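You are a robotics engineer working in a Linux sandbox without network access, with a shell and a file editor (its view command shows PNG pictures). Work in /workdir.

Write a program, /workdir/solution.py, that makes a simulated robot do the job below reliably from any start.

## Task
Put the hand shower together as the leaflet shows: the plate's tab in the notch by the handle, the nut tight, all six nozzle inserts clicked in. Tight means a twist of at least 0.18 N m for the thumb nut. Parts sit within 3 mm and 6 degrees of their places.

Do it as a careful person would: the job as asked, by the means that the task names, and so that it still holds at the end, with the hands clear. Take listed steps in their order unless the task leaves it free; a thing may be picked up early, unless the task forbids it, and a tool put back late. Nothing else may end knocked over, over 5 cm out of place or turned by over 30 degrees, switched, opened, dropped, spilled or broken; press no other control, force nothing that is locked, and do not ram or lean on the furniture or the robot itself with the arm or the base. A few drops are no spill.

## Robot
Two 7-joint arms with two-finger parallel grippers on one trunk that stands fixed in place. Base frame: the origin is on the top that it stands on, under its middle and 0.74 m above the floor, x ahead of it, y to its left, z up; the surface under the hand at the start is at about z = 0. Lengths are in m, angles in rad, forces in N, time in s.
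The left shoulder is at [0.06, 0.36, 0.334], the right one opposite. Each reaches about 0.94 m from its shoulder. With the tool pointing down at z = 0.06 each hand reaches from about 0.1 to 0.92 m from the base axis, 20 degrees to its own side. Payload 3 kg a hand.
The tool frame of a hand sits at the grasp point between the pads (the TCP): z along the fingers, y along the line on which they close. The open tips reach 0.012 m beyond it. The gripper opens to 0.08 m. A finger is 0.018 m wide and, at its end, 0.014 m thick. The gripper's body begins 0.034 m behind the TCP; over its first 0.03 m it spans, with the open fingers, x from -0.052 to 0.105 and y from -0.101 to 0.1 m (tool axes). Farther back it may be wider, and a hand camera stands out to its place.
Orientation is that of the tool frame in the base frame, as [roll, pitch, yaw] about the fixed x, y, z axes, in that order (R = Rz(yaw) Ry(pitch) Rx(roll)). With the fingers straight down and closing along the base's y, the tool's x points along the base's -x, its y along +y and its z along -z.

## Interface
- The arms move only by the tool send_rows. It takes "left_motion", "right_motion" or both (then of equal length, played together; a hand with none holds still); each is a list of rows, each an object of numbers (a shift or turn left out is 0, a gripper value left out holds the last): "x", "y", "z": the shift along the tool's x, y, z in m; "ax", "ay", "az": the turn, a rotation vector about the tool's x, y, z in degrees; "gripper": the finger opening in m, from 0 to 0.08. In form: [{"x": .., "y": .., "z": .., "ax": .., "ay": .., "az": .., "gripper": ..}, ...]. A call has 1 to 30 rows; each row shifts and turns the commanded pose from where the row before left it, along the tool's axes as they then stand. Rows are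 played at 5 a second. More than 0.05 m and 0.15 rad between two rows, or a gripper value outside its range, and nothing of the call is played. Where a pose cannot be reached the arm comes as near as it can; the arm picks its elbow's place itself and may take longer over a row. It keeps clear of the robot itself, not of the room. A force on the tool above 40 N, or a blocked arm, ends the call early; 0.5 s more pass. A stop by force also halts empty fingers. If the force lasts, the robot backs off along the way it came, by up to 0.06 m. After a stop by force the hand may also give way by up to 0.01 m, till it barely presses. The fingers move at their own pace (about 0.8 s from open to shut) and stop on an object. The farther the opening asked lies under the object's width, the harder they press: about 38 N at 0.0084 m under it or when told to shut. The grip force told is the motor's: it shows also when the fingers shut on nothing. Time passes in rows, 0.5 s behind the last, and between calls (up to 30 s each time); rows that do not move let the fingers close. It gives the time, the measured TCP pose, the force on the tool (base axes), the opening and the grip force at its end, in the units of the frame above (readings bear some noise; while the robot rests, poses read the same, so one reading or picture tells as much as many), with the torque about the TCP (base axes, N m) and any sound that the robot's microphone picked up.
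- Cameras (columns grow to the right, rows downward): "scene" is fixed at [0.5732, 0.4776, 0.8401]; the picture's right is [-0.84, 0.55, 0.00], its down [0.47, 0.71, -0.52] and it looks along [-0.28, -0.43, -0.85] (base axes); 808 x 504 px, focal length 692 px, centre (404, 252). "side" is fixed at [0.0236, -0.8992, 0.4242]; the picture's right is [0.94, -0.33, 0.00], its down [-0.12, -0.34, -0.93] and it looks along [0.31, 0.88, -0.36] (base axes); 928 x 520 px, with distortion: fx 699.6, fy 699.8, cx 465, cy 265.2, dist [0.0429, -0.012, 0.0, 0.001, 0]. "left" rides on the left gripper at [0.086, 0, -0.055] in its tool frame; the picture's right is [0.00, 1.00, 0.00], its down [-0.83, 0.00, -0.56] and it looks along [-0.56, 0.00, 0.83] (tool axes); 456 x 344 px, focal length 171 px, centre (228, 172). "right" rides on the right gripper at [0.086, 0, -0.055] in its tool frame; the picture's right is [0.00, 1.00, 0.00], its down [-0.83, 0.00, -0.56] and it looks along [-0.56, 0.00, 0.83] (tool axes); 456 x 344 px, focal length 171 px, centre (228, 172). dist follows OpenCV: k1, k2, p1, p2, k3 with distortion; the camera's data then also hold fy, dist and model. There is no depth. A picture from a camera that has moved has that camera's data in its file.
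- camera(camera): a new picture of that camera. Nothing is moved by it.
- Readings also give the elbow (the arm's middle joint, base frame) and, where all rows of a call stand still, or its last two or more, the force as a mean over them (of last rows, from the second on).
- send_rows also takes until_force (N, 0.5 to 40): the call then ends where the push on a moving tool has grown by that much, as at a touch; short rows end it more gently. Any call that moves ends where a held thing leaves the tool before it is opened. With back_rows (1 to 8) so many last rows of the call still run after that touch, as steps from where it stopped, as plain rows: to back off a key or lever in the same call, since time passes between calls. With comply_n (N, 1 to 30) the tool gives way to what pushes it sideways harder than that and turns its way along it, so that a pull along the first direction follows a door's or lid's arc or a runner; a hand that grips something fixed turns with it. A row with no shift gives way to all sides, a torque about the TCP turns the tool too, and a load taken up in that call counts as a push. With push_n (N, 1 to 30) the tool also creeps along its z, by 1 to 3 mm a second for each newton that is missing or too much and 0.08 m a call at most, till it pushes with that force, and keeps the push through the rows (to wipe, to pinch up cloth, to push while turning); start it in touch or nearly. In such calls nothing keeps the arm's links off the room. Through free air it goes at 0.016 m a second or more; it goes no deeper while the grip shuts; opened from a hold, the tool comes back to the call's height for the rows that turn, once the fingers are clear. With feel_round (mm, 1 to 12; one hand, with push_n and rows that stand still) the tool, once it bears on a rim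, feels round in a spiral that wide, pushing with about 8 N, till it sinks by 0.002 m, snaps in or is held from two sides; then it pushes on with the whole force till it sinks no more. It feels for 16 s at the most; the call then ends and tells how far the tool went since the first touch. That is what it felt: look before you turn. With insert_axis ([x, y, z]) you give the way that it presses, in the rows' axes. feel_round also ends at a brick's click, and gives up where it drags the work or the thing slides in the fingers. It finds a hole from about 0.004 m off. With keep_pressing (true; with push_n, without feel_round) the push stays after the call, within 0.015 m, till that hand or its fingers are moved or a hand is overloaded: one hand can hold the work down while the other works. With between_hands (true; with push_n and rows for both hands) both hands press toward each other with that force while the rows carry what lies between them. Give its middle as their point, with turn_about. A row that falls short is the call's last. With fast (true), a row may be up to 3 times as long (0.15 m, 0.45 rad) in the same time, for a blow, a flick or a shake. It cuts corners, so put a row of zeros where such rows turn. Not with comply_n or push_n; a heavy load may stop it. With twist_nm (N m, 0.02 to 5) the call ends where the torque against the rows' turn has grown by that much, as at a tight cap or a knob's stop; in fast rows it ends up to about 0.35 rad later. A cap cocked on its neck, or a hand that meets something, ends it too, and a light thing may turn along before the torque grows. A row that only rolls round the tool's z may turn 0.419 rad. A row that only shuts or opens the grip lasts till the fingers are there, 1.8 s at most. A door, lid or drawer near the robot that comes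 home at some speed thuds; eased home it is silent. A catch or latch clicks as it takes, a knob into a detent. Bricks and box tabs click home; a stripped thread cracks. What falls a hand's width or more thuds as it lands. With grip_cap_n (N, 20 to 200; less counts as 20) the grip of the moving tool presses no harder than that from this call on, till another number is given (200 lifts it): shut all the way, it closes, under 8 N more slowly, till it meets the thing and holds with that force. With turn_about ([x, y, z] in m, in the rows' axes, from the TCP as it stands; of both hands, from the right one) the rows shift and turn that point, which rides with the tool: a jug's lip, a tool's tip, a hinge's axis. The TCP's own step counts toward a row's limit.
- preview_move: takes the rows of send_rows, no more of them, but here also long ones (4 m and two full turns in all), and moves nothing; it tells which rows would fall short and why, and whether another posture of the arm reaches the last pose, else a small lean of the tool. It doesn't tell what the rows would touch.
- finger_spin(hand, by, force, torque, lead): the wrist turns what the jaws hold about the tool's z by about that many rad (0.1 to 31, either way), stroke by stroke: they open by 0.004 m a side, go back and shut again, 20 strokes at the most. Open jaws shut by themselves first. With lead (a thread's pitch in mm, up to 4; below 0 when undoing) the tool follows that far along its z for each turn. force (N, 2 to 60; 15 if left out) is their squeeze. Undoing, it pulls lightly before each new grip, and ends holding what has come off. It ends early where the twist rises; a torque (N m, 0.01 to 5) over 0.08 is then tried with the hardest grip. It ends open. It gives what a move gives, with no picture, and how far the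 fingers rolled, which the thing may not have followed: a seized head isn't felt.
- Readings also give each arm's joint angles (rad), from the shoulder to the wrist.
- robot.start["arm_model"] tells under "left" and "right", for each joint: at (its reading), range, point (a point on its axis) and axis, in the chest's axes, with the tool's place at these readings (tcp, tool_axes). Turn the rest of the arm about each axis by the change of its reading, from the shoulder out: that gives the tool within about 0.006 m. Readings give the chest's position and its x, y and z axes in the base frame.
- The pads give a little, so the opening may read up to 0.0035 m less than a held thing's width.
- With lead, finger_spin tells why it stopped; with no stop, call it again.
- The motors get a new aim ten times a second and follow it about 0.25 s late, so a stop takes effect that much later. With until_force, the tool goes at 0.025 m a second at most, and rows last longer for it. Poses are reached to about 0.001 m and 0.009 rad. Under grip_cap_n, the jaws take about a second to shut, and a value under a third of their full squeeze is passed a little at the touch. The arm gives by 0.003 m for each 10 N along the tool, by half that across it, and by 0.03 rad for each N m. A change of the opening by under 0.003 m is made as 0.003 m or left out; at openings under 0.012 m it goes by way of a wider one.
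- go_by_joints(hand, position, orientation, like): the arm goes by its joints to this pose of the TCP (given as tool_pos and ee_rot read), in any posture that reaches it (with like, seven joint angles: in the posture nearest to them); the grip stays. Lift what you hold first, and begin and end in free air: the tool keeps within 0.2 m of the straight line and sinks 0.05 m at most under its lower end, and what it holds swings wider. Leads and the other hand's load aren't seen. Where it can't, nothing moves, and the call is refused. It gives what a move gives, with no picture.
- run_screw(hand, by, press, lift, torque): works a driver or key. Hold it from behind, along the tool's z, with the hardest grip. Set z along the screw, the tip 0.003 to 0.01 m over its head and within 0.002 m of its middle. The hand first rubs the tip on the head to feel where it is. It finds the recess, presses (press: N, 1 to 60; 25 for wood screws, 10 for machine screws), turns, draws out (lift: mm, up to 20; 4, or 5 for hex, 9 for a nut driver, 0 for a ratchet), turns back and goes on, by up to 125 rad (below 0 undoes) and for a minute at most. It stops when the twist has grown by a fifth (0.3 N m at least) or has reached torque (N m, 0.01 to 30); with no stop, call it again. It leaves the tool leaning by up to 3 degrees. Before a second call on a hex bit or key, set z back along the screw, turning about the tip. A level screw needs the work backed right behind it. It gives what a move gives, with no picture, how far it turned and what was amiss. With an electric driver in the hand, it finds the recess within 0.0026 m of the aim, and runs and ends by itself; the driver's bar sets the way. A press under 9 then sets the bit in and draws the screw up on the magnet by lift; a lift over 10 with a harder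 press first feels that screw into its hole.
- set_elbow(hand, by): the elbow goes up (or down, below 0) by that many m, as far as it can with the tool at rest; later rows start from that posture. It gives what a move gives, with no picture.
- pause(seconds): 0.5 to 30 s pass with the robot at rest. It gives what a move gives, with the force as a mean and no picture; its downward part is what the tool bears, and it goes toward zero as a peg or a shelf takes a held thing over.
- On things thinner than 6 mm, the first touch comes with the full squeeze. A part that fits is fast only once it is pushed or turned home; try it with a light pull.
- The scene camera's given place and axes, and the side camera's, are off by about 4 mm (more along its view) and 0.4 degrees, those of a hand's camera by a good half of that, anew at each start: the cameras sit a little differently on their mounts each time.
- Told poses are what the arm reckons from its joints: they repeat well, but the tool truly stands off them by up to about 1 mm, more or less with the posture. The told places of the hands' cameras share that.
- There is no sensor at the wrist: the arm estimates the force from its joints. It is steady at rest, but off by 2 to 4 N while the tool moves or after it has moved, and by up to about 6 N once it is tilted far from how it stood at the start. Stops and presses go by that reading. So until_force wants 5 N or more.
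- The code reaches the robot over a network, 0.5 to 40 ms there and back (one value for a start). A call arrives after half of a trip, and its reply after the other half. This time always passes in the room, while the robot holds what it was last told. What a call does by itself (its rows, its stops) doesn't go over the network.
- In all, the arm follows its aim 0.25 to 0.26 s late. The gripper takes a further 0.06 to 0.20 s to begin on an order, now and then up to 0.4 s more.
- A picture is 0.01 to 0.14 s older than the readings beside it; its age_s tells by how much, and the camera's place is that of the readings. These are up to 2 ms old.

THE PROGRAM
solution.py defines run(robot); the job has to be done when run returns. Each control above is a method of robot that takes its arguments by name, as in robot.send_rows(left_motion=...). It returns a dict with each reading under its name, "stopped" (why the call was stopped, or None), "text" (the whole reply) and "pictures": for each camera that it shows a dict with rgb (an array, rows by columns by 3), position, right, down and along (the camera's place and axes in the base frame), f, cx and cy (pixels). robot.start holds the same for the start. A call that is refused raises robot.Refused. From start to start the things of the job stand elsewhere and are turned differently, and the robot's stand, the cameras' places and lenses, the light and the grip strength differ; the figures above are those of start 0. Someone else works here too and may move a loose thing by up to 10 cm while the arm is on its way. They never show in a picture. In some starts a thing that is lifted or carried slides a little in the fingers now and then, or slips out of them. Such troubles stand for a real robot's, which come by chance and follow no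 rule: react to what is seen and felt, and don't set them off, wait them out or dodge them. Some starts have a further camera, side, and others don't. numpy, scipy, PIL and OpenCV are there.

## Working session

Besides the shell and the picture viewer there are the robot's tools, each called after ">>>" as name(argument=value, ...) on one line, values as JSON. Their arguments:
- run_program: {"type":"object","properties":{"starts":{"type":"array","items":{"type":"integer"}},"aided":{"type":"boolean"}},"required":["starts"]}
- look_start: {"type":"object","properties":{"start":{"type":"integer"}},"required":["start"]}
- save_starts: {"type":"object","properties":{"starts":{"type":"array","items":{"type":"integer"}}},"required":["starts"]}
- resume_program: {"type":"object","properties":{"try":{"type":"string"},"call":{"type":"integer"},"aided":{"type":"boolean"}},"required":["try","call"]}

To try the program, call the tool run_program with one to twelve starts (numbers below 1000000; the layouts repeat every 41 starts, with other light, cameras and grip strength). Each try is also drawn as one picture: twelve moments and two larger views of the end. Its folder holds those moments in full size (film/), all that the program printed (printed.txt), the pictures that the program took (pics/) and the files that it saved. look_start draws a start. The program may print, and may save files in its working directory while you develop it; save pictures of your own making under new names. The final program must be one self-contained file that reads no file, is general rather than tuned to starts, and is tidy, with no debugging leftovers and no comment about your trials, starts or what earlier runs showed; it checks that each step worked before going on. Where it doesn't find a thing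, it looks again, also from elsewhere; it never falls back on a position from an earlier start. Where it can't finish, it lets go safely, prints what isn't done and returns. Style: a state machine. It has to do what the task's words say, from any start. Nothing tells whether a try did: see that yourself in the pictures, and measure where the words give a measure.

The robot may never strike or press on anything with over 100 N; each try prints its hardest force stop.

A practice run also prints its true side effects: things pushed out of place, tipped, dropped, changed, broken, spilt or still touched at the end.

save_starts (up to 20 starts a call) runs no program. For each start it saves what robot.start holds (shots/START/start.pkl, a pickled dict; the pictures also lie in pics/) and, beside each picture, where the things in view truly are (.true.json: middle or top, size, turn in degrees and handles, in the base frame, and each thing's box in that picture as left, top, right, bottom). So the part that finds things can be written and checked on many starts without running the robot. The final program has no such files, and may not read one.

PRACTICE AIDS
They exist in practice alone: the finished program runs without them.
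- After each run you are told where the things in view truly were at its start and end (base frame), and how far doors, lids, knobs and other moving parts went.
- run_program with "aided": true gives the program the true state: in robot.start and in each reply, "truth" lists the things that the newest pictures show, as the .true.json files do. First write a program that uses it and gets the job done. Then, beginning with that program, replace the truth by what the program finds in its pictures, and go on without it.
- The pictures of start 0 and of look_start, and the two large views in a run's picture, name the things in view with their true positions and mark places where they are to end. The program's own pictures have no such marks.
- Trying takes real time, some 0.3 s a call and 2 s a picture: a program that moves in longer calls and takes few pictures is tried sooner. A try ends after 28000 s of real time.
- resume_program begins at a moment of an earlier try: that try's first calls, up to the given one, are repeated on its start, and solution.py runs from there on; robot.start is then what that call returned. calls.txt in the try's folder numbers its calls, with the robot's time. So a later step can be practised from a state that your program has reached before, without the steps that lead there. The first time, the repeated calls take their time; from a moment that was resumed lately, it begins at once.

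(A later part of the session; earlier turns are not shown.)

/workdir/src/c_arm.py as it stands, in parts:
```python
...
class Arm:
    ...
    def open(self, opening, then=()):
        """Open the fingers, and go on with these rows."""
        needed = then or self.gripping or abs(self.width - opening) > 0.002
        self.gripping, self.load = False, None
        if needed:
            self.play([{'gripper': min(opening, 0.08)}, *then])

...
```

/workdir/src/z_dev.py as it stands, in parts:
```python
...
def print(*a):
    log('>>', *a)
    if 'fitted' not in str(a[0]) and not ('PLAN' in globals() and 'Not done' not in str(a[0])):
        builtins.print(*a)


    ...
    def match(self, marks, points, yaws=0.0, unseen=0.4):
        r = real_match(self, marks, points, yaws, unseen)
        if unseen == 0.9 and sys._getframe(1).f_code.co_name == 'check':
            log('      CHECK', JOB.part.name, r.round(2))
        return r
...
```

>>> run_program(starts=[144,145,146,147,148,149,150,151,152,153,154,155], aided=true)

```text
start 144: the program ran to its end; ended at 604 s after 465 calls; force stops 0; side effects: none; picture: runs/055_start144/film.png
truly, at the start (base frame, m): shower body middle [0.228, -0.238, 0.028], turned -84.0 degrees; flow disc middle [0.123, -0.022, 0.005], turned -78.0 degrees; rotor middle [0.182, 0.131, 0.006], turned -124.0 degrees; face plate middle [0.35, 0.065, 0.01], turned -65.0 degrees; spray ring middle [0.276, 0.228, 0.004], turned -127.0 degrees; nozzle insert middle [0.349, -0.325, 0.015], turned -90.0 degrees; nozzle insert middle [0.349, -0.38, 0.015], turned -90.0 degrees; nozzle insert middle [0.349, -0.435, 0.015], turned -90.0 degrees; nozzle insert middle [0.401, -0.325, 0.015], turned -90.0 degrees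; nozzle insert middle [0.401, -0.38, 0.015], turned -90.0 degrees; nozzle insert middle [0.401, -0.435, 0.015], turned -90.0 degrees; thumb nut middle [0.171, -0.459, 0.006], turned -79.0 degrees; leaflet middle [0.555, -0.091, 0.133], turned -87.0 degrees
truly, at the end (base frame, m): shower body middle [0.285, 0.042, 0.028], turned -107.0 degrees; flow disc middle [0.306, 0.111, 0.017], turned -74.0 degrees; rotor middle [0.306, 0.111, 0.027], turned 2.0 degrees; face plate middle [0.306, 0.108, 0.04], turned -107.0 degrees; spray ring middle [0.307, 0.112, 0.044], turned -10.0 degrees; nozzle insert middle [0.343, 0.101, 0.041], turned -121.0 degrees; nozzle insert middle [0.279, 0.086, 0.041], turned 57.0 degrees; nozzle insert middle [0.298, 0.149, 0.041], turned 136.0 degrees; nozzle insert middle [0.334, 0.138, 0.041], turned -123.0 degrees; nozzle insert middle [0.315, 0.075, 0.041], turned -63.0 degrees; nozzle insert middle [0.27, 0.123, 0.041], turned 28.0 degrees; thumb nut middle [0.306, 0.111, 0.055], turned -167.0 degrees
The hand shower is put together.

start 145: the program ran to its end; ended at 651 s after 504 calls; force stops 0; side effects: none; picture: runs/055_start145/film.png
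truly, at the start (base frame, m): shower body middle [0.19, -0.191, 0.028], turned -96.0 degrees; flow disc middle [0.161, 0.045, 0.005], turned -130.0 degrees; rotor middle [0.173, 0.146, 0.006], turned -91.0 degrees; face plate middle [0.35, -0.003, 0.01], turned -71.0 degrees; spray ring middle [0.296, 0.161, 0.004], turned -75.0 degrees; nozzle insert middle [0.349, -0.325, 0.015], turned -90.0 degrees; nozzle insert middle [0.349, -0.38, 0.015], turned -90.0 degrees; nozzle insert middle [0.349, -0.435, 0.015], turned -90.0 degrees; nozzle insert middle [0.401, -0.325, 0.015], turned -90.0 degrees; nozzle insert middle [0.401, -0.38, 0.015], turned -90.0 degrees; nozzle insert middle [0.401, -0.435, 0.015], turned -90.0 degrees; thumb nut middle [0.186, -0.366, 0.006], turned -73.0 degrees; leaflet middle [0.571, -0.022, 0.133], turned -82.0 degrees
truly, at the end (base frame, m): shower body middle [0.271, 0.045, 0.028], turned -112.0 degrees; flow disc middle [0.297, 0.113, 0.017], turned -128.0 degrees; rotor middle [0.297, 0.113, 0.027], turned 91.0 degrees; face plate middle [0.296, 0.11, 0.04], turned -111.0 degrees; spray ring middle [0.296, 0.113, 0.044], turned -118.0 degrees; nozzle insert middle [0.327, 0.137, 0.041], turned 117.0 degrees; nozzle insert middle [0.303, 0.076, 0.041], turned -156.0 degrees; nozzle insert middle [0.262, 0.127, 0.041], turned -111.0 degrees; nozzle insert middle [0.291, 0.151, 0.041], turned 99.0 degrees; nozzle insert middle [0.333, 0.099, 0.041], turned 12.0 degrees; nozzle insert middle [0.268, 0.089, 0.041], turned -81.0 degrees; thumb nut middle [0.298, 0.113, 0.055], turned 124.0 degrees
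pick: no grip on the face plate: the fingers are 0.000 apart
pick: the face plate is no longer there
lift_out: the right arm finds no way there
put_on_stud: the thumb nut does not go down
put_on_stud: the thumb nut does not go down
The hand shower is put together.

start 146: the program ran to its end; ended at 553 s after 428 calls; force stops 0; side effects: none; picture: runs/055_start146/film.png
truly, at the start (base frame, m): shower body middle [0.258, -0.279, 0.028], turned -102.0 degrees; flow disc middle [0.405, -0.136, 0.005], turned -112.0 degrees; rotor middle [0.226, 0.035, 0.006], turned -96.0 degrees; face plate middle [0.396, 0.045, 0.01], turned -83.0 degrees; spray ring middle [0.181, 0.103, 0.004], turned -54.0 degrees; nozzle insert middle [0.399, -0.375, 0.015], turned -90.0 degrees; nozzle insert middle [0.399, -0.43, 0.015], turned -90.0 degrees; nozzle insert middle [0.399, -0.485, 0.015], turned -90.0 degrees; nozzle insert middle [0.451, -0.375, 0.015], turned -90.0 degrees; nozzle insert middle [0.451, -0.43, 0.015], turned -90.0 degrees; nozzle insert middle [0.451, -0.485, 0.015], turned -90.0 degrees; thumb nut middle [0.281, -0.516, 0.006], turned -111.0 degrees; leaflet middle [0.613, -0.199, 0.133], turned -94.0 degrees
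truly, at the end (base frame, m): shower body middle [0.285, 0.04, 0.028], turned -103.0 degrees; flow disc middle [0.302, 0.111, 0.017], turned -129.0 degrees; rotor middle [0.302, 0.112, 0.027], turned -114.0 degrees; face plate middle [0.301, 0.108, 0.04], turned -104.0 degrees; spray ring middle [0.302, 0.112, 0.044], turned 79.0 degrees; nozzle insert middle [0.313, 0.075, 0.041], turned -14.0 degrees; nozzle insert middle [0.291, 0.148, 0.041], turned 62.0 degrees; nozzle insert middle [0.339, 0.102, 0.041], turned 62.0 degrees; nozzle insert middle [0.265, 0.121, 0.041], turned 46.0 degrees; nozzle insert middle [0.276, 0.084, 0.041], turned -89.0 degrees; nozzle insert middle [0.328, 0.139, 0.041], turned -77.0 degrees; thumb nut middle [0.301, 0.112, 0.055], turned 150.0 degrees
The hand shower is put together.

start 147: the program ran to its end; ended at 673 s after 512 calls; force stops 0; side effects: none; picture: runs/055_start147/film.png
truly, at the start (base frame, m): shower body middle [0.197, -0.231, 0.028], turned -97.0 degrees; flow disc middle [0.19, -0.021, 0.005], turned -111.0 degrees; rotor middle [0.097, 0.011, 0.006], turned -67.0 degrees; face plate middle [0.348, 0.005, 0.01], turned -83.0 degrees; spray ring middle [0.171, 0.17, 0.004], turned -102.0 degrees; nozzle insert middle [0.349, -0.375, 0.015], turned -90.0 degrees; nozzle insert middle [0.349, -0.43, 0.015], turned -90.0 degrees; nozzle insert middle [0.349, -0.485, 0.015], turned -90.0 degrees; nozzle insert middle [0.401, -0.375, 0.015], turned -90.0 degrees; nozzle insert middle [0.401, -0.43, 0.015], turned -90.0 degrees; nozzle insert middle [0.401, -0.485, 0.015], turned -90.0 degrees; thumb nut middle [0.135, -0.475, 0.006], turned -88.0 degrees; leaflet middle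 [0.58, -0.04, 0.133], turned -79.0 degrees
truly, at the end (base frame, m): shower body middle [0.281, 0.042, 0.028], turned -108.0 degrees; flow disc middle [0.303, 0.112, 0.017], turned -107.0 degrees; rotor middle [0.302, 0.112, 0.027], turned -134.0 degrees; face plate middle [0.302, 0.109, 0.04], turned -107.0 degrees; spray ring middle [0.303, 0.112, 0.044], turned 79.0 degrees; nozzle insert middle [0.295, 0.149, 0.041], turned -167.0 degrees; nozzle insert middle [0.267, 0.123, 0.041], turned -107.0 degrees; nozzle insert middle [0.312, 0.075, 0.041], turned 103.0 degrees; nozzle insert middle [0.275, 0.086, 0.041], turned -13.0 degrees; nozzle insert middle [0.331, 0.138, 0.041], turned 43.0 degrees; nozzle insert middle [0.339, 0.101, 0.041], turned 59.0 degrees; thumb nut middle [0.303, 0.112, 0.055], turned -146.0 degrees
pick: no grip on the thumb nut: the fingers are 0.000 apart
pick: the thumb nut is no longer there
The hand shower is put together.

start 148: the program ran to its end; ended at 543 s after 423 calls; force stops 0; side effects: none; picture: runs/055_start148/film.png
truly, at the start (base frame, m): shower body middle [0.245, -0.287, 0.028], turned -99.0 degrees; flow disc middle [0.209, -0.099, 0.005], turned -100.0 degrees; rotor middle [0.311, 0.051, 0.006], turned -66.0 degrees; face plate middle [0.346, -0.062, 0.01], turned -81.0 degrees; spray ring middle [0.221, 0.038, 0.004], turned -60.0 degrees; nozzle insert middle [0.349, -0.425, 0.015], turned -90.0 degrees; nozzle insert middle [0.349, -0.48, 0.015], turned -90.0 degrees; nozzle insert middle [0.349, -0.535, 0.015], turned -90.0 degrees; nozzle insert middle [0.401, -0.425, 0.015], turned -90.0 degrees; nozzle insert middle [0.401, -0.48, 0.015], turned -90.0 degrees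; nozzle insert middle [0.401, -0.535, 0.015], turned -90.0 degrees; thumb nut middle [0.108, -0.515, 0.006], turned -62.0 degrees; leaflet middle [0.559, -0.243, 0.133], turned -95.0 degrees
truly, at the end (base frame, m): shower body middle [0.292, 0.038, 0.028], turned -99.0 degrees; flow disc middle [0.304, 0.109, 0.017], turned -99.0 degrees; rotor middle [0.304, 0.109, 0.027], turned -66.0 degrees; face plate middle [0.303, 0.106, 0.04], turned -99.0 degrees; spray ring middle [0.304, 0.11, 0.044], turned -107.0 degrees; nozzle insert middle [0.317, 0.074, 0.041], turned 76.0 degrees; nozzle insert middle [0.29, 0.145, 0.041], turned 36.0 degrees; nozzle insert middle [0.341, 0.104, 0.041], turned 66.0 degrees; nozzle insert middle [0.28, 0.08, 0.041], turned -70.0 degrees; nozzle insert middle [0.266, 0.116, 0.041], turned 35.0 degrees; nozzle insert middle [0.328, 0.139, 0.041], turned -54.0 degrees; thumb nut middle [0.304, 0.11, 0.055], turned -25.0 degrees
The hand shower is put together.

start 149: the program ran to its end; ended at 551 s after 431 calls; force stops 0; side effects: none; picture: runs/055_start149/film.png
truly, at the start (base frame, m): shower body middle [0.223, -0.307, 0.028], turned -88.0 degrees; flow disc middle [0.177, -0.118, 0.005], turned -105.0 degrees; rotor middle [0.185, 0.05, 0.006], turned -53.0 degrees; face plate middle [0.393, -0.088, 0.01], turned -34.0 degrees; spray ring middle [0.215, 0.118, 0.004], turned -115.0 degrees; nozzle insert middle [0.349, -0.425, 0.015], turned -90.0 degrees; nozzle insert middle [0.349, -0.48, 0.015], turned -90.0 degrees; nozzle insert middle [0.349, -0.535, 0.015], turned -90.0 degrees; nozzle insert middle [0.401, -0.425, 0.015], turned -90.0 degrees; nozzle insert middle [0.401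, -0.48, 0.015], turned -90.0 degrees; nozzle insert middle [0.401, -0.535, 0.015], turned -90.0 degrees; thumb nut middle [0.125, -0.463, 0.006], turned -75.0 degrees; leaflet middle [0.613, -0.099, 0.133], turned -89.0 degrees
truly, at the end (base frame, m): shower body middle [0.29, 0.04, 0.028], turned -99.0 degrees; face plate middle [0.301, 0.109, 0.04], turned -99.0 degrees; spray ring middle [0.302, 0.112, 0.044], turned 18.0 degrees; nozzle insert middle [0.315, 0.077, 0.041], turned 136.0 degrees; nozzle insert middle [0.288, 0.148, 0.041], turned 7.0 degrees; nozzle insert middle [0.339, 0.106, 0.041], turned -85.0 degrees; nozzle insert middle [0.278, 0.083, 0.041], turned -84.0 degrees; nozzle insert middle [0.264, 0.118, 0.041], turned 50.0 degrees; nozzle insert middle [0.326, 0.142, 0.041], turned 6.0 degrees; thumb nut middle [0.301, 0.113, 0.055], turned -131.0 degrees
The hand shower is put together.

start 150: the program ran to its end; ended at 665 s after 505 calls; force stops 0; side effects: none; picture: runs/055_start150/film.png
truly, at the start (base frame, m): shower body middle [0.208, -0.148, 0.028], turned -66.0 degrees; flow disc middle [0.25, 0.041, 0.005], turned -85.0 degrees; rotor middle [0.234, 0.231, 0.006], turned -74.0 degrees; face plate middle [0.339, 0.154, 0.01], turned -85.0 degrees; spray ring middle [0.266, 0.309, 0.004], turned -93.0 degrees; nozzle insert middle [0.349, -0.225, 0.015], turned -90.0 degrees; nozzle insert middle [0.349, -0.28, 0.015], turned -90.0 degrees; nozzle insert middle [0.349, -0.335, 0.015], turned -90.0 degrees; nozzle insert middle [0.401, -0.225, 0.015], turned -90.0 degrees; nozzle insert middle [0.401, -0.28, 0.015], turned -90.0 degrees; nozzle insert middle [0.401, -0.335, 0.015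], turned -90.0 degrees; thumb nut middle [0.255, -0.341, 0.006], turned -76.0 degrees; leaflet middle [0.58, 0.049, 0.133], turned -85.0 degrees
truly, at the end (base frame, m): shower body middle [0.271, 0.047, 0.028], turned -116.0 degrees; flow disc middle [0.302, 0.113, 0.017], turned -177.0 degrees; rotor middle [0.302, 0.113, 0.027], turned 43.0 degrees; face plate middle [0.302, 0.11, 0.04], turned -115.0 degrees; spray ring middle [0.303, 0.114, 0.044], turned 42.0 degrees; nozzle insert middle [0.269, 0.13, 0.041], turned -11.0 degrees; nozzle insert middle [0.3, 0.151, 0.041], turned 155.0 degrees; nozzle insert middle [0.306, 0.076, 0.041], turned 158.0 degrees; nozzle insert middle [0.272, 0.092, 0.041], turned -131.0 degrees; nozzle insert middle [0.334, 0.135, 0.041], turned 4.0 degrees; nozzle insert middle [0.338, 0.097, 0.041], turned 33.0 degrees; thumb nut middle [0.303, 0.113, 0.055], turned 124.0 degrees
set_down: the thumb nut left the fingers
the thumb nut is not in its place
The hand shower is put together.

start 151: the program ran to its end; ended at 601 s after 448 calls; force stops 0; side effects: none; picture: runs/055_start151/film.png
truly, at the start (base frame, m): shower body middle [0.246, -0.316, 0.028], turned -95.0 degrees; flow disc middle [0.138, -0.076, 0.005], turned -115.0 degrees; rotor middle [0.249, -0.118, 0.006], turned -128.0 degrees; face plate middle [0.349, -0.032, 0.01], turned -100.0 degrees; spray ring middle [0.168, 0.09, 0.004], turned -117.0 degrees; nozzle insert middle [0.349, -0.425, 0.015], turned -90.0 degrees; nozzle insert middle [0.349, -0.48, 0.015], turned -90.0 degrees; nozzle insert middle [0.349, -0.535, 0.015], turned -90.0 degrees; nozzle insert middle [0.401, -0.425, 0.015], turned -90.0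 degrees; nozzle insert middle [0.401, -0.48, 0.015], turned -90.0 degrees; nozzle insert middle [0.401, -0.535, 0.015], turned -90.0 degrees; thumb nut middle [0.115, -0.481, 0.006], turned -87.0 degrees; leaflet middle [0.564, -0.233, 0.133], turned -84.0 degrees
truly, at the end (base frame, m): shower body middle [0.297, 0.037, 0.028], turned -97.0 degrees; flow disc middle [0.306, 0.11, 0.017], turned -132.0 degrees; rotor middle [0.306, 0.11, 0.027], turned 154.0 degrees; face plate middle [0.305, 0.107, 0.04], turned -97.0 degrees; spray ring middle [0.306, 0.111, 0.044], turned 46.0 degrees; nozzle insert middle [0.32, 0.075, 0.041], turned 98.0 degrees; nozzle insert middle [0.267, 0.115, 0.041], turned 49.0 degrees; nozzle insert middle [0.328, 0.141, 0.041], turned -71.0 degrees; nozzle insert middle [0.343, 0.106, 0.041], turned 53.0 degrees; nozzle insert middle [0.282, 0.08, 0.041], turned -67.0 degrees; nozzle insert middle [0.29, 0.145, 0.041], turned 9.0 degrees; thumb nut middle [0.305, 0.11, 0.055], turned -86.0 degrees
The hand shower is put together.

start 152: the program ran to its end; ended at 686 s after 501 calls; force stops 0; side effects: none; picture: runs/055_start152/film.png
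truly, at the start (base frame, m): shower body middle [0.307, -0.302, 0.028], turned -91.0 degrees; flow disc middle [0.325, -0.112, 0.005], turned -71.0 degrees; rotor middle [0.161, 0.087, 0.006], turned -103.0 degrees; face plate middle [0.395, 0.033, 0.01], turned -70.0 degrees; spray ring middle [0.232, 0.05, 0.004], turned -51.0 degrees; nozzle insert middle [0.399, -0.375, 0.015], turned -90.0 degrees; nozzle insert middle [0.399, -0.43, 0.015], turned -90.0 degrees; nozzle insert middle [0.399, -0.485, 0.015], turned -90.0 degrees; nozzle insert middle [0.451, -0.375, 0.015], turned -90.0 degrees; nozzle insert middle [0.451, -0.43, 0.015], turned -90.0 degrees; nozzle insert middle [0.451, -0.485, 0.015], turned -90.0 degrees; thumb nut middle [0.18, -0.413, 0.006], turned -123.0 degrees; leaflet middle [0.62, -0.094, 0.133], turned -80.0 degrees
truly, at the end (base frame, m): shower body middle [0.302, 0.042, 0.028], turned -90.0 degrees; flow disc middle [0.301, 0.115, 0.017], turned -70.0 degrees; rotor middle [0.302, 0.115, 0.027], turned 154.0 degrees; face plate middle [0.302, 0.112, 0.04], turned -89.0 degrees; spray ring middle [0.301, 0.116, 0.044], turned -111.0 degrees; nozzle insert middle [0.321, 0.083, 0.041], turned -14.0 degrees; nozzle insert middle [0.263, 0.115, 0.041], turned -89.0 degrees; nozzle insert middle [0.32, 0.149, 0.041], turned -73.0 degrees; nozzle insert middle [0.34, 0.117, 0.041], turned 60.0 degrees; nozzle insert middle [0.283, 0.083, 0.041], turned 4.0 degrees; nozzle insert middle [0.282, 0.148, 0.041], turned 17.0 degrees; thumb nut middle [0.302, 0.115, 0.055], turned 129.0 degrees
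set_down: the thumb nut left the fingers
the thumb nut is not in its place
the thumb nut lay upside down
The hand shower is put together.

start 153: the program ran to its end; ended at 669 s after 524 calls; force stops 0; side effects: none; picture: runs/055_start153/film.png
truly, at the start (base frame, m): shower body middle [0.197, -0.095, 0.028], turned -84.0 degrees; flow disc middle [0.209, 0.144, 0.005], turned -97.0 degrees; rotor middle [0.077, 0.098, 0.006], turned -117.0 degrees; face plate middle [0.364, 0.154, 0.01], turned -31.0 degrees; spray ring middle [0.207, 0.264, 0.004], turned -117.0 degrees; nozzle insert middle [0.349, -0.225, 0.015], turned -90.0 degrees; nozzle insert middle [0.349, -0.28, 0.015], turned -90.0 degrees; nozzle insert middle [0.349, -0.335, 0.015], turned -90.0 degrees; nozzle insert middle [0.401, -0.225, 0.015], turned -90.0 degrees; nozzle insert middle [0.401, -0.28, 0.015], turned -90.0 degrees; nozzle insert middle [0.401, -0.335, 0.015], turned -90.0 degrees; thumb nut middle [0.257, -0.306, 0.006], turned -70.0 degrees; leaflet middle [0.595, -0.089, 0.133], turned -90.0 degrees
truly, at the end (base frame, m): shower body middle [0.256, 0.049, 0.028], turned -126.0 degrees; flow disc middle [0.3, 0.108, 0.017], turned -49.0 degrees; rotor middle [0.3, 0.108, 0.027], turned -70.0 degrees; face plate middle [0.298, 0.105, 0.04], turned -127.0 degrees; spray ring middle [0.301, 0.108, 0.044], turned -138.0 degrees; nozzle insert middle [0.296, 0.07, 0.041], turned 68.0 degrees; nozzle insert middle [0.331, 0.085, 0.041], turned -157.0 degrees; nozzle insert middle [0.27, 0.131, 0.041], turned 142.0 degrees; nozzle insert middle [0.335, 0.123, 0.041], turned -8.0 degrees; nozzle insert middle [0.305, 0.146, 0.041],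 turned -128.0 degrees; nozzle insert middle [0.265, 0.093, 0.041], turned 7.0 degrees; thumb nut middle [0.3, 0.108, 0.055], turned 137.0 degrees
pick: no grip on the thumb nut: the fingers are 0.000 apart
pick: the thumb nut is no longer there
The hand shower is put together.

start 154: the program ran to its end; ended at 582 s after 453 calls; force stops 0; side effects: none; picture: runs/055_start154/film.png
truly, at the start (base frame, m): shower body middle [0.207, -0.247, 0.028], turned -90.0 degrees; flow disc middle [0.148, -0.025, 0.005], turned -104.0 degrees; rotor middle [0.232, 0.023, 0.006], turned -83.0 degrees; face plate middle [0.334, -0.001, 0.01], turned -82.0 degrees; spray ring middle [0.333, 0.142, 0.004], turned -118.0 degrees; nozzle insert middle [0.349, -0.375, 0.015], turned -90.0 degrees; nozzle insert middle [0.349, -0.43, 0.015], turned -90.0 degrees; nozzle insert middle [0.349, -0.485, 0.015], turned -90.0 degrees; nozzle insert middle [0.401, -0.375, 0.015], turned -90.0 degrees; nozzle insert middle [0.401, -0.43, 0.015], turned -90.0 degrees; nozzle insert middle [0.401, -0.485, 0.015], turned -90.0 degrees; thumb nut middle [0.13, -0.454, 0.006], turned -122.0 degrees; leaflet middle [0.568, -0.159, 0.133], turned -90.0 degrees
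truly, at the end (base frame, m): shower body middle [0.289, 0.045, 0.028], turned -104.0 degrees; flow disc middle [0.307, 0.116, 0.017], turned -133.0 degrees; rotor middle [0.306, 0.115, 0.027], turned -96.0 degrees; face plate middle [0.306, 0.113, 0.04], turned -105.0 degrees; spray ring middle [0.307, 0.116, 0.044], turned 165.0 degrees; nozzle insert middle [0.317, 0.079, 0.041], turned 90.0 degrees; nozzle insert middle [0.333, 0.143, 0.041], turned 136.0 degrees; nozzle insert middle [0.27, 0.126, 0.041], turned 45.0 degrees; nozzle insert middle [0.343, 0.107, 0.041], turned 18.0 degrees; nozzle insert middle [0.28, 0.089, 0.041], turned -74.0 degrees; nozzle insert middle [0.297, 0.153, 0.041], turned 16.0 degrees; thumb nut middle [0.307, 0.116, 0.055], turned 167.0 degrees
The hand shower is put together.

start 155: the program ran to its end; ended at 614 s after 465 calls; force stops 0; side effects: none; picture: runs/055_start155/film.png
truly, at the start (base frame, m): shower body middle [0.215, -0.296, 0.028], turned -86.0 degrees; flow disc middle [0.184, -0.052, 0.005], turned -103.0 degrees; rotor middle [0.094, -0.029, 0.006], turned -91.0 degrees; face plate middle [0.354, -0.061, 0.01], turned -47.0 degrees; spray ring middle [0.157, 0.137, 0.004], turned -70.0 degrees; nozzle insert middle [0.349, -0.425, 0.015], turned -90.0 degrees; nozzle insert middle [0.349, -0.48, 0.015], turned -90.0 degrees; nozzle insert middle [0.349, -0.535, 0.015], turned -90.0 degrees; nozzle insert middle [0.401, -0.425, 0.015], turned -90.0 degrees; nozzle insert middle [0.401, -0.48, 0.015], turned -90.0 degrees; nozzle insert middle [0.401, -0.535, 0.015], turned -90.0 degrees; thumb nut middle [0.137, -0.482, 0.006], turned -87.0 degrees; leaflet middle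 [0.581, -0.12, 0.133], turned -86.0 degrees
truly, at the end (base frame, m): shower body middle [0.289, 0.043, 0.028], turned -101.0 degrees; rotor middle [0.303, 0.114, 0.027], turned -151.0 degrees; face plate middle [0.302, 0.111, 0.04], turned -100.0 degrees; spray ring middle [0.303, 0.115, 0.044], turned 80.0 degrees; nozzle insert middle [0.278, 0.086, 0.041], turned 140.0 degrees; nozzle insert middle [0.289, 0.151, 0.041], turned 6.0 degrees; nozzle insert middle [0.34, 0.108, 0.041], turned 65.0 degrees; nozzle insert middle [0.315, 0.079, 0.041], turned 7.0 degrees; nozzle insert middle [0.265, 0.121, 0.041], turned 50.0 degrees; nozzle insert middle [0.327, 0.144, 0.041], turned -54.0 degrees; thumb nut middle [0.303, 0.115, 0.055], turned -98.0 degrees
The hand shower is put together.
```

```bash
cd /workdir; for r in 150 152; do echo $r; grep -A14 "== lift_out thumb" runs/055_start$r/x_dev.txt | head -12 | cut -c1-330; done; echo; grep -A48 "== hold_handle" runs/055_start145/x_dev.txt | cut -c1-200 | sed 's/stopped in row.*//' | head -60
```

```text
150
== lift_out thumb nut t=207.6 cpu=15 turns=0.00
      look 36 ['take', 'lift_out'] t=217.5
      note right send_rows {'until_force': 10} 221.7 [ 0.2549 -0.34    0.0154] [0.7, -1.6, -1.3] w 0.053 []
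== set_down thumb nut t=227.0 cpu=16 turns=0.00
      refused go_by_joints it found no way there; nothing moved right from [ 1.09  0.11 -1.13  2.83 -2.77 -0.28 -0.65] to [ 0.85 -0.29 -0.79  2.88 -2.67 -0.16 -1.3 ] [ 0.2547 -0.3392  0.0898] [ 0.306 -0.246  0.153] load thumb nut
>> set_down: the thumb nut left the fingers
== set_down thumb nut t=230.9 cpu=16 turns=0.00
== check thumb nut t=230.9 cpu=16 turns=0.00
      look 37 ['find_head', '<lambda>'] t=236.9
      CHECK thumb nut [0.]
>> the thumb nut is not in its place
== fetch_stray thumb nut t=236.9 cpu=16 turns=0.00
152
== lift_out thumb nut t=193.7 cpu=14 turns=0.00
      look 32 ['take', 'lift_out'] t=205.2
      note right send_rows {'until_force': 10} 208.5 [ 0.1866 -0.4143  0.0168] [-0.7, -0.1, 1.5] w 0.0531 []
== set_down thumb nut t=213.2 cpu=14 turns=0.00
      refused go_by_joints it found no way there; nothing moved right from [-1.09  0.16  0.84  2.82  2.83 -0.39  0.32] to [-0.24 -0.26  0.96  2.59  2.26  0.03 -0.21] [ 0.2106 -0.4201  0.0903] [ 0.452 -0.138  0.243] load thumb nut
>> set_down: the thumb nut left the fingers
== set_down thumb nut t=218.3 cpu=14 turns=0.00
== check thumb nut t=218.3 cpu=14 turns=0.00
      look 33 ['find_head', '<lambda>'] t=223.1
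      CHECK thumb nut [0.]
>> the thumb nut is not in its place
== fetch_stray thumb nut t=223.1 cpu=15 turns=0.00

== hold_handle thumb nut t=275.8 cpu=17 turns=0.00
      look 39 ['find_head', 'hold_handle'] t=278.0
      note right send_rows {'until_force': 10} 289.9 [ 0.2363 -0.0434  0.0217] [-0.1, -2.9, 0.9] w 0.0548 []
== pick thumb nut t=291.4 cpu=17 turns=0.00
      look 40 ['take', 'pick'] t=294.9
      note left send_rows {'until_force': 10} 299.6 [0.3769 0.2296 0.0139] [-0.6, 1.7, 2.3] w 0.0528 []
== put_on_stud thumb nut t=303.6 cpu=18 turns=0.00
      look 41 ['line_up', 'line_up'] t=305.7
      in hand thumb nut [ 0.2 -0.2 -0.7] tilt 0 dyaw -0.0 w 0.033
      seat [0.2982 0.1094 0.0629]
      note left send_rows {'until_force': 8} 310.6 [0.298  0.1095 0.0733] [-0.8, 3.0, 1.4] w 0.0328 ["
      note left send_rows {'until_force': 8} 311.6 [0.2981 0.1095 0.0732] [-1.0, 1.7, 0.1] w 0.0328 ["
      note left send_rows {'push_n': 8, 'feel_round': 3} 319.4 [0.297  0.1124 0.0728] [-1.2, 3.1, 0.2] w 0.0328 ['the left tool went since the first touch: [-0.0013, 0.0029, -0.0001]', '
>> put_on_stud: the thumb nut does not go down
== put_on_stud thumb nut t=320.3 cpu=18 turns=0.00
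      look 42 ['line_up', 'line_up'] t=321.8
      SLID thumb nut [ 0.3 -0.4  3.1] tilt 2 dyaw -0.0 w 0.0328
      seat [0.2959 0.1124 0.0629]
      note left send_rows {'until_force': 8} 326.7 [0.296  0.1121 0.0732] [-0.4, 3.0, 2.1] w 0.0328 ["
      note left send_rows {'until_force': 8} 327.7 [0.2961 0.1122 0.0732] [-1.2, 2.8, 1.2] w 0.0328 ["
      note left send_rows {'push_n': 8, 'feel_round': 3} 334.7 [0.297  0.1091 0.073 ] [-0.8, 3.1, 2.5] w 0.0328 ['the left tool went since the first touch: [0.0009, -0.0031, 0.0]', '
>> put_on_stud: the thumb nut does not go down
== put_on_stud thumb nut t=335.6 cpu=19 turns=0.00
== set_down thumb nut t=335.6 cpu=19 turns=0.00
      note left send_rows {'until_force': 6} 342.8 [0.3802 0.2298 0.0167] [-0.5, 1.5, -0.2] w 0.0328 ["
== pick thumb nut t=344.9 cpu=19 turns=0.00
      look 43 ['take', 'pick'] t=347.2
      note left send_rows {'until_force': 10} 350.4 [0.3804 0.2297 0.0142] [0.2, 2.8, 1.3] w 0.0527 []
== put_on_stud thumb nut t=354.5 cpu=19 turns=0.00
      look 44 ['line_up', 'line_up'] t=358.6
      in hand thumb nut [ 0.1 -0.5 -0.5] tilt 1 dyaw -0.0 w 0.033
      seat [0.2957 0.1086 0.0632]
      note left send_rows {'until_force': 8} 363.7 [0.2965 0.109  0.0703] [-0.3, 2.1, 0.2] w 0.033 ["
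== screw_down thumb nut t=363.7 cpu=20 turns=0.00
      note left send_rows {} 440.6 [0.2966 0.109  0.0639] [-1.6, 2.4, 0.4] w 0.0331 ['
      note left send_rows {} 445.5 [0.2966 0.109  0.0637] [-0.5, 3.3, -1.6] w 0.0329 ['
      note left send_rows {} 450.5 [0.2968 0.1089 0.0635] [-0.7, 3.1, 0.8] w 0.0329 ['
      note left send_rows {} 455.5 [0.2969 0.1088 0.0634] [-0.8, 2.6, 0.3] w 0.033 ['
== check thumb nut t=458.8 cpu=20 turns=5.64
      look 45 ['find_head', '<lambda>'] t=460.1
      CHECK thumb nut [1.]
>> thumb nut fitted
== pick nozzle insert t=460.1 cpu=20 turns=5.64
      look 46 ['take', 'pick'] t=472.0
      note right send_rows {'until_force': 10} 476.7 [ 0.3499 -0.3801  0.0274] [-0.7, 0.6, 2.1] w 0.037 []
== put_in_hole nozzle insert t=480.8 cpu=20 turns=5.64
      refused go_by_joints it found no way there; nothing moved right from [ 0.52  0.3  -0.72  2.54 -2.65 -0.42 -0.38] to [ 0.68  0.24 -0.27  2.41 -1.62  0.15 -0.42] [ 0.3495 -0.3805  0.09  ] [ 0.509 
      look 47 ['line_up', 'line_up'] t=487.5
      in hand nozzle insert [-0.3  0.4 -0. ] tilt 0 dyaw -0.0 w 0.0179
```

```bash
cd /workdir; python3 - <<'F'
import glob,re,collections,numpy as np
T=collections.defaultdict(lambda:[0,0,0.]);
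for f in sorted(glob.glob('runs/0[3-5]*/x_dev.txt')):
    txt=open(f).read()
    if '####' in txt:continue
    blocks=re.split(r'\n(?=== )',txt)
    for a,b in zip(blocks,blocks[1:]):
        m=re.match(r'== (\w+) (.*) t=([\d.]+)',a);n=re.match(r'== (\w+) (.*) t=([\d.]+)',b)
        if not m or m.group(1) not in('put_on_stud','put_in_hole','set_down'):continue
        dt=float(n.group(3))-float(m.group(3))
        if dt==0:continue
        k=(m.group(1),m.group(2),'refused' in a);T[k][0]+=1;T[k][1]+='left the fingers' in a;T[k][2]+=dt
for k in sorted(T):print(k,T[k][:2],round(T[k][2]/T[k][0],1))
F
grep -c refused runs/055*/x_dev.txt | cut -d: -f2 | tr '\n' ' '; grep -h refused runs/055*/x_dev.txt | cut -c1-250 | head -30; sed -n 20,48p runs/055_start150/x_dev.txt >/dev/null; grep -A30 "== fetch_stray" runs/055_start150/x_dev.txt | grep LIE;  grep -A30 "== fetch_stray" runs/055_start152/x_dev.txt | grep LIE
```

```text
('put_in_hole', 'nozzle insert', False) [101, 2] 14.3
('put_in_hole', 'nozzle insert', True) [23, 0] 17.8
('put_on_stud', 'face plate', False) [23, 1] 10.0
('put_on_stud', 'flow disc', False) [23, 0] 12.5
('put_on_stud', 'flow disc', True) [2, 0] 19.9
('put_on_stud', 'rotor', False) [21, 0] 15.3
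('put_on_stud', 'rotor', True) [3, 0] 15.6
('put_on_stud', 'spray ring', False) [18, 0] 12.0
('put_on_stud', 'spray ring', True) [3, 0] 14.0
('put_on_stud', 'thumb nut', False) [23, 0] 9.9
('set_down', 'flow disc', False) [2, 0] 9.2
('set_down', 'rotor', False) [4, 0] 8.8
('set_down', 'spray ring', True) [1, 0] 14.0
('set_down', 'thumb nut', False) [16, 0] 12.3
('set_down', 'thumb nut', True) [11, 2] 12.5
6 7 2 2 0 1 2 1 1 4 3 0       refused go_by_joints it found no way there; nothing moved left from [-1.82  0.26  0.9   2.65  2.59 -0.39  0.89] to [-1.37  0.34  0.25  2.35  1.42  0.17  0.62] [0.1829 0.132  0.09  ] [ 0.252 -0.137  0.105] load rotor
      refused go_by_joints it found no way there; nothing moved left from [-1.32  0.24  0.94  2.68  2.57 -0.37  0.93] to [-1.15  0.33  0.29  2.36  1.39  0.18  0.65] [0.275  0.2283 0.0898] [ 0.379 -0.064  0.108] load spray ring
      refused go_by_joints it found no way there; nothing moved right from [ 0.1   0.22 -0.98  2.79 -2.72 -0.42 -0.5 ] to [ 0.57  0.01 -0.43  2.49 -1.85  0.02 -1.15] [ 0.1908 -0.4803  0.0899] [ 0.533 -0.214  0.209] load thumb nut
      refused go_by_joints it found no way there; nothing moved right from [ 0.75  0.3  -0.77  2.55 -2.61 -0.42 -0.74] to [ 0.83  0.27 -0.44  2.47 -1.77 -0.08 -1.03] [ 0.3491 -0.3246  0.0904] [ 0.448 -0.114  0.103] load nozzle insert
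      refused go_by_joints it found no way there; nothing moved right from [-0.48  0.24  0.88  2.44  2.2  -0.3  -0.63] to [-0.18  0.07  0.83  2.41  1.8  -0.14 -0.84] [ 0.4761 -0.2777  0.1387] [ 0.528 -0.14   0.229] load nozzle insert
      refused go_by_joints it found no way there; nothing moved right from [-0.72  0.31  0.79  2.55  2.59 -0.43 -0.75] to [ 0.25  0.13  0.14  2.58  1.85 -0.11 -0.36] [ 0.35   -0.38    0.0901] [ 0.483 -0.3    0.132] load nozzle insert
      refused go_by_joints it found no way there; nothing moved right from [-0.78  0.25  0.86  2.77  2.77 -0.46  0.44] to [-0.19  0.18  1.33  2.19  1.93 -0.29 -0.42] [ 0.2274 -0.3672  0.0902] [0.41  0.091 0.305] load thumb nut
      refused go_by_joints it found no way there; nothing moved right from [-0.2   0.2   1.35  2.19  1.92 -0.3  -0.42] to [ 0.35  0.49  0.73  1.85  1.02  0.34 -1.32] [0.4096 0.0908 0.3049] [0.443 0.263 0.293] load thumb nut
      refused go_by_joints it found no way there; nothing moved right from [-0.2   0.2   1.35  2.19  1.92 -0.3  -0.42] to [ 0.08  0.35  1.04  2.02  1.47  0.02 -0.87] [0.4096 0.0908 0.3049] [0.447 0.195 0.331] load thumb nut
      refused go_by_joints it found no way there; nothing moved right from [ 0.52  0.3  -0.72  2.54 -2.65 -0.42 -0.38] to [ 0.68  0.24 -0.27  2.41 -1.62  0.15 -0.42] [ 0.3495 -0.3805  0.09  ] [ 0.509 -0.111  0.129] load nozzle insert
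      refused go_by_joints it found no way there; nothing moved right from [ 0.8   0.32 -0.83  2.55 -2.56 -0.44 -0.8 ] to [ 0.78  0.31 -0.31  2.39 -1.5   0.01 -0.19] [ 0.3496 -0.3247  0.0899] [ 0.482 -0.065  0.113] load nozzle insert
      refused go_by_joints it found no way there; nothing moved right from [ 0.76  0.31 -0.55  2.49 -1.97 -0.2  -0.57] to [ 0.78  0.31 -0.31  2.39 -1.5   0.01 -0.19] [ 0.438  -0.187   0.0874] [ 0.482 -0.065  0.113] load nozzle insert
      refused go_by_joints it found no way there; nothing moved right from [ 0.37  0.32 -0.76  2.52 -2.6  -0.44 -0.87] to [ 0.62  0.25 -0.31  2.46 -1.52  0.08 -1.17] [ 0.349  -0.434   0.0899] [ 0.504 -0.156  0.111] load nozzle insert
      refused go_by_joints it found no way there; nothing moved left from [-1.76  0.28  0.77  2.58  2.62 -0.4   0.79] to [-1.34  0.41  0.19  2.21  1.45  0.2   0.72] [0.1817 0.1048 0.0899] [ 0.265 -0.184  0.11 ] load spray ring
      refused go_by_joints it found no way there; nothing moved right from [ 0.37  0.26 -0.12  2.38 -1.85 -0.39 -0.89] to [ 0.49  0.52  0.27  1.99 -1.11  0.26 -1.59] [ 0.4625 -0.1019  0.1551] [0.521 0.125 0.152] load thumb nut
      refused go_by_joints it found no way there; nothing moved right from [ 0.61  0.31 -0.81  2.56 -2.57 -0.43 -0.7 ] to [ 0.76  0.3  -0.32  2.39 -1.47  0.07 -0.61] [ 0.3493 -0.3757  0.0897] [ 0.5   -0.087  0.115] load nozzle insert
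      refused go_by_joints it found no way there; nothing moved right from [ 0.4   0.33 -0.78  2.53 -2.58 -0.44 -0.87] to [ 0.58  0.29 -0.44  2.46 -1.75 -0.09 -1.11] [ 0.3488 -0.4297  0.0899] [ 0.5   -0.212  0.1  ] load nozzle insert
      refused go_by_joints it found no way there; nothing moved right from [-0.82  0.31  0.74  2.53  2.63 -0.43 -1.2 ] to [ 0.13  0.3   0.3   2.42  1.63  0.02 -1.08] [ 0.3479 -0.4242  0.0898] [ 0.533 -0.219  0.103] load nozzle insert
      refused go_by_joints it found no way there; nothing moved right from [ 1.09  0.11 -1.13  2.83 -2.77 -0.28 -0.65] to [ 0.85 -0.29 -0.79  2.88 -2.67 -0.16 -1.3 ] [ 0.2547 -0.3392  0.0898] [ 0.306 -0.246  0.153] load thumb nut
      refused go_by_joints it found no way there; nothing moved right from [ 1.11  0.09 -0.27  2.8   2.6  -0.26 -1.24] to [ 1.2   0.46 -0.27  2.14  1.44  0.39 -2.13] [ 0.2614 -0.2497  0.0906] [0.431 0.117 0.114] load thumb nut
      refused go_by_joints it found no way there; nothing moved right from [-0.24  0.22 -1.12  2.84 -2.65 -0.41 -0.53] to [ 0.37 -0.17  0.02  2.82 -1.5   0.01 -1.32] [ 0.1232 -0.511   0.0904] [ 0.387 -0.133  0.182] load thumb nut
      refused go_by_joints it found no way there; nothing moved right from [-1.09  0.16  0.84  2.82  2.83 -0.39  0.32] to [-0.24 -0.26  0.96  2.59  2.26  0.03 -0.21] [ 0.2106 -0.4201  0.0903] [ 0.452 -0.138  0.243] load thumb nut
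      refused go_by_joints it found no way there; nothing moved left from [-0.51  0.15 -0.7   2.67 -1.69 -0.08 -0.02] to [-0.81  0.06 -0.48  2.67 -0.87  0.21  0.64] [0.2737 0.0273 0.106 ] [ 0.209 -0.062  0.137] load flow disc
      refused go_by_joints it found no way there; nothing moved left from [ 0.42 -0.32 -1.34  2.62  1.87 -0.33 -1.  ] to [-0.28 -0.14 -0.77  2.59  0.93  0.09 -0.7 ] [ 0.2286 -0.0195  0.1844] [ 0.277 -0.106  0.253] load rotor
      refused go_by_joints it found no way there; nothing moved left from [-1.3   0.17  0.92  2.79  2.73 -0.37  0.27] to [-0.97  0.14  0.56  2.78  1.8  -0.12  1.1 ] [0.2224 0.2606 0.0897] [0.312 0.151 0.082] load spray ring
      refused go_by_joints it found no way there; nothing moved left from [-0.99  0.14  0.58  2.78  1.8  -0.12  1.09] to [-0.64  0.11  0.2   2.77  0.86  0.14  1.92] [0.312  0.1503 0.0823] [0.398 0.158 0.091] load spray ring
      refused go_by_joints it found no way there; nothing moved right from [-0.19  0.23 -0.92  2.81 -2.74 -0.44 -0.46] to [ 0.84 -0.19 -0.39  2.79 -2.31  0.18 -0.86] [ 0.1515 -0.4888  0.0901] [ 0.373 -0.153  0.165] load thumb nut
      refused go_by_joints it found no way there; nothing moved right from [ 0.2   0.07  0.26  2.56  1.76 -0.41 -1.22] to [ 0.98  0.03 -0.04  2.35  0.79  0.36 -0.79] [ 0.5027 -0.3161  0.2   ] [0.403 0.104 0.268] load nozzle insert
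      refused go_by_joints it found no way there; nothing moved right from [ 0.66  0.18 -0.5   2.53 -1.82 -0.13 -0.62] to [ 0.46  0.02  0.21  2.28 -1.18  0.22 -0.24] [ 0.4743 -0.1969  0.1319] [0.507 0.048 0.319] load nozzle insert
   LIE 43+4 thing reach 0.03 score 0.85 at [ 287 -263    4] tilt 0 yaw -242 | true off [ 0 -1  2] tilt 0 from head 374
   LIE 39+4 thing reach 0.03 score 0.88 at [387  60   8] tilt 0 yaw -121 | true off [-1 -1 -2] tilt 180 from head 101
```

```bash
cd /workdir; cat > src/t_plan.py <<'F'


PLAN, SEED, STOP = {'nozzle insert': 'wwnwhw'}, 11, False
F
bash dev/mk.sh dev "t_plan.py t_stress.py"; cat dev/show.sh
```

```text
for r in "$@"; do echo "-- $r"; grep -E "^>>|LIE|####" runs/$r/x_dev.txt | grep -vE "lay tilted|not in its place|LIE grasp" | sed 's/reach 0.0/r/; s/score //; s/nozzle //; s/ yaw -*[0-9]*//; s/ at \[[^]]*\]//; s/head \[.*//; s/from head/h/; s/the fingers are//; s/  */ /g' | cut -c1-120 | uniq | head -${N:-40}; done
```

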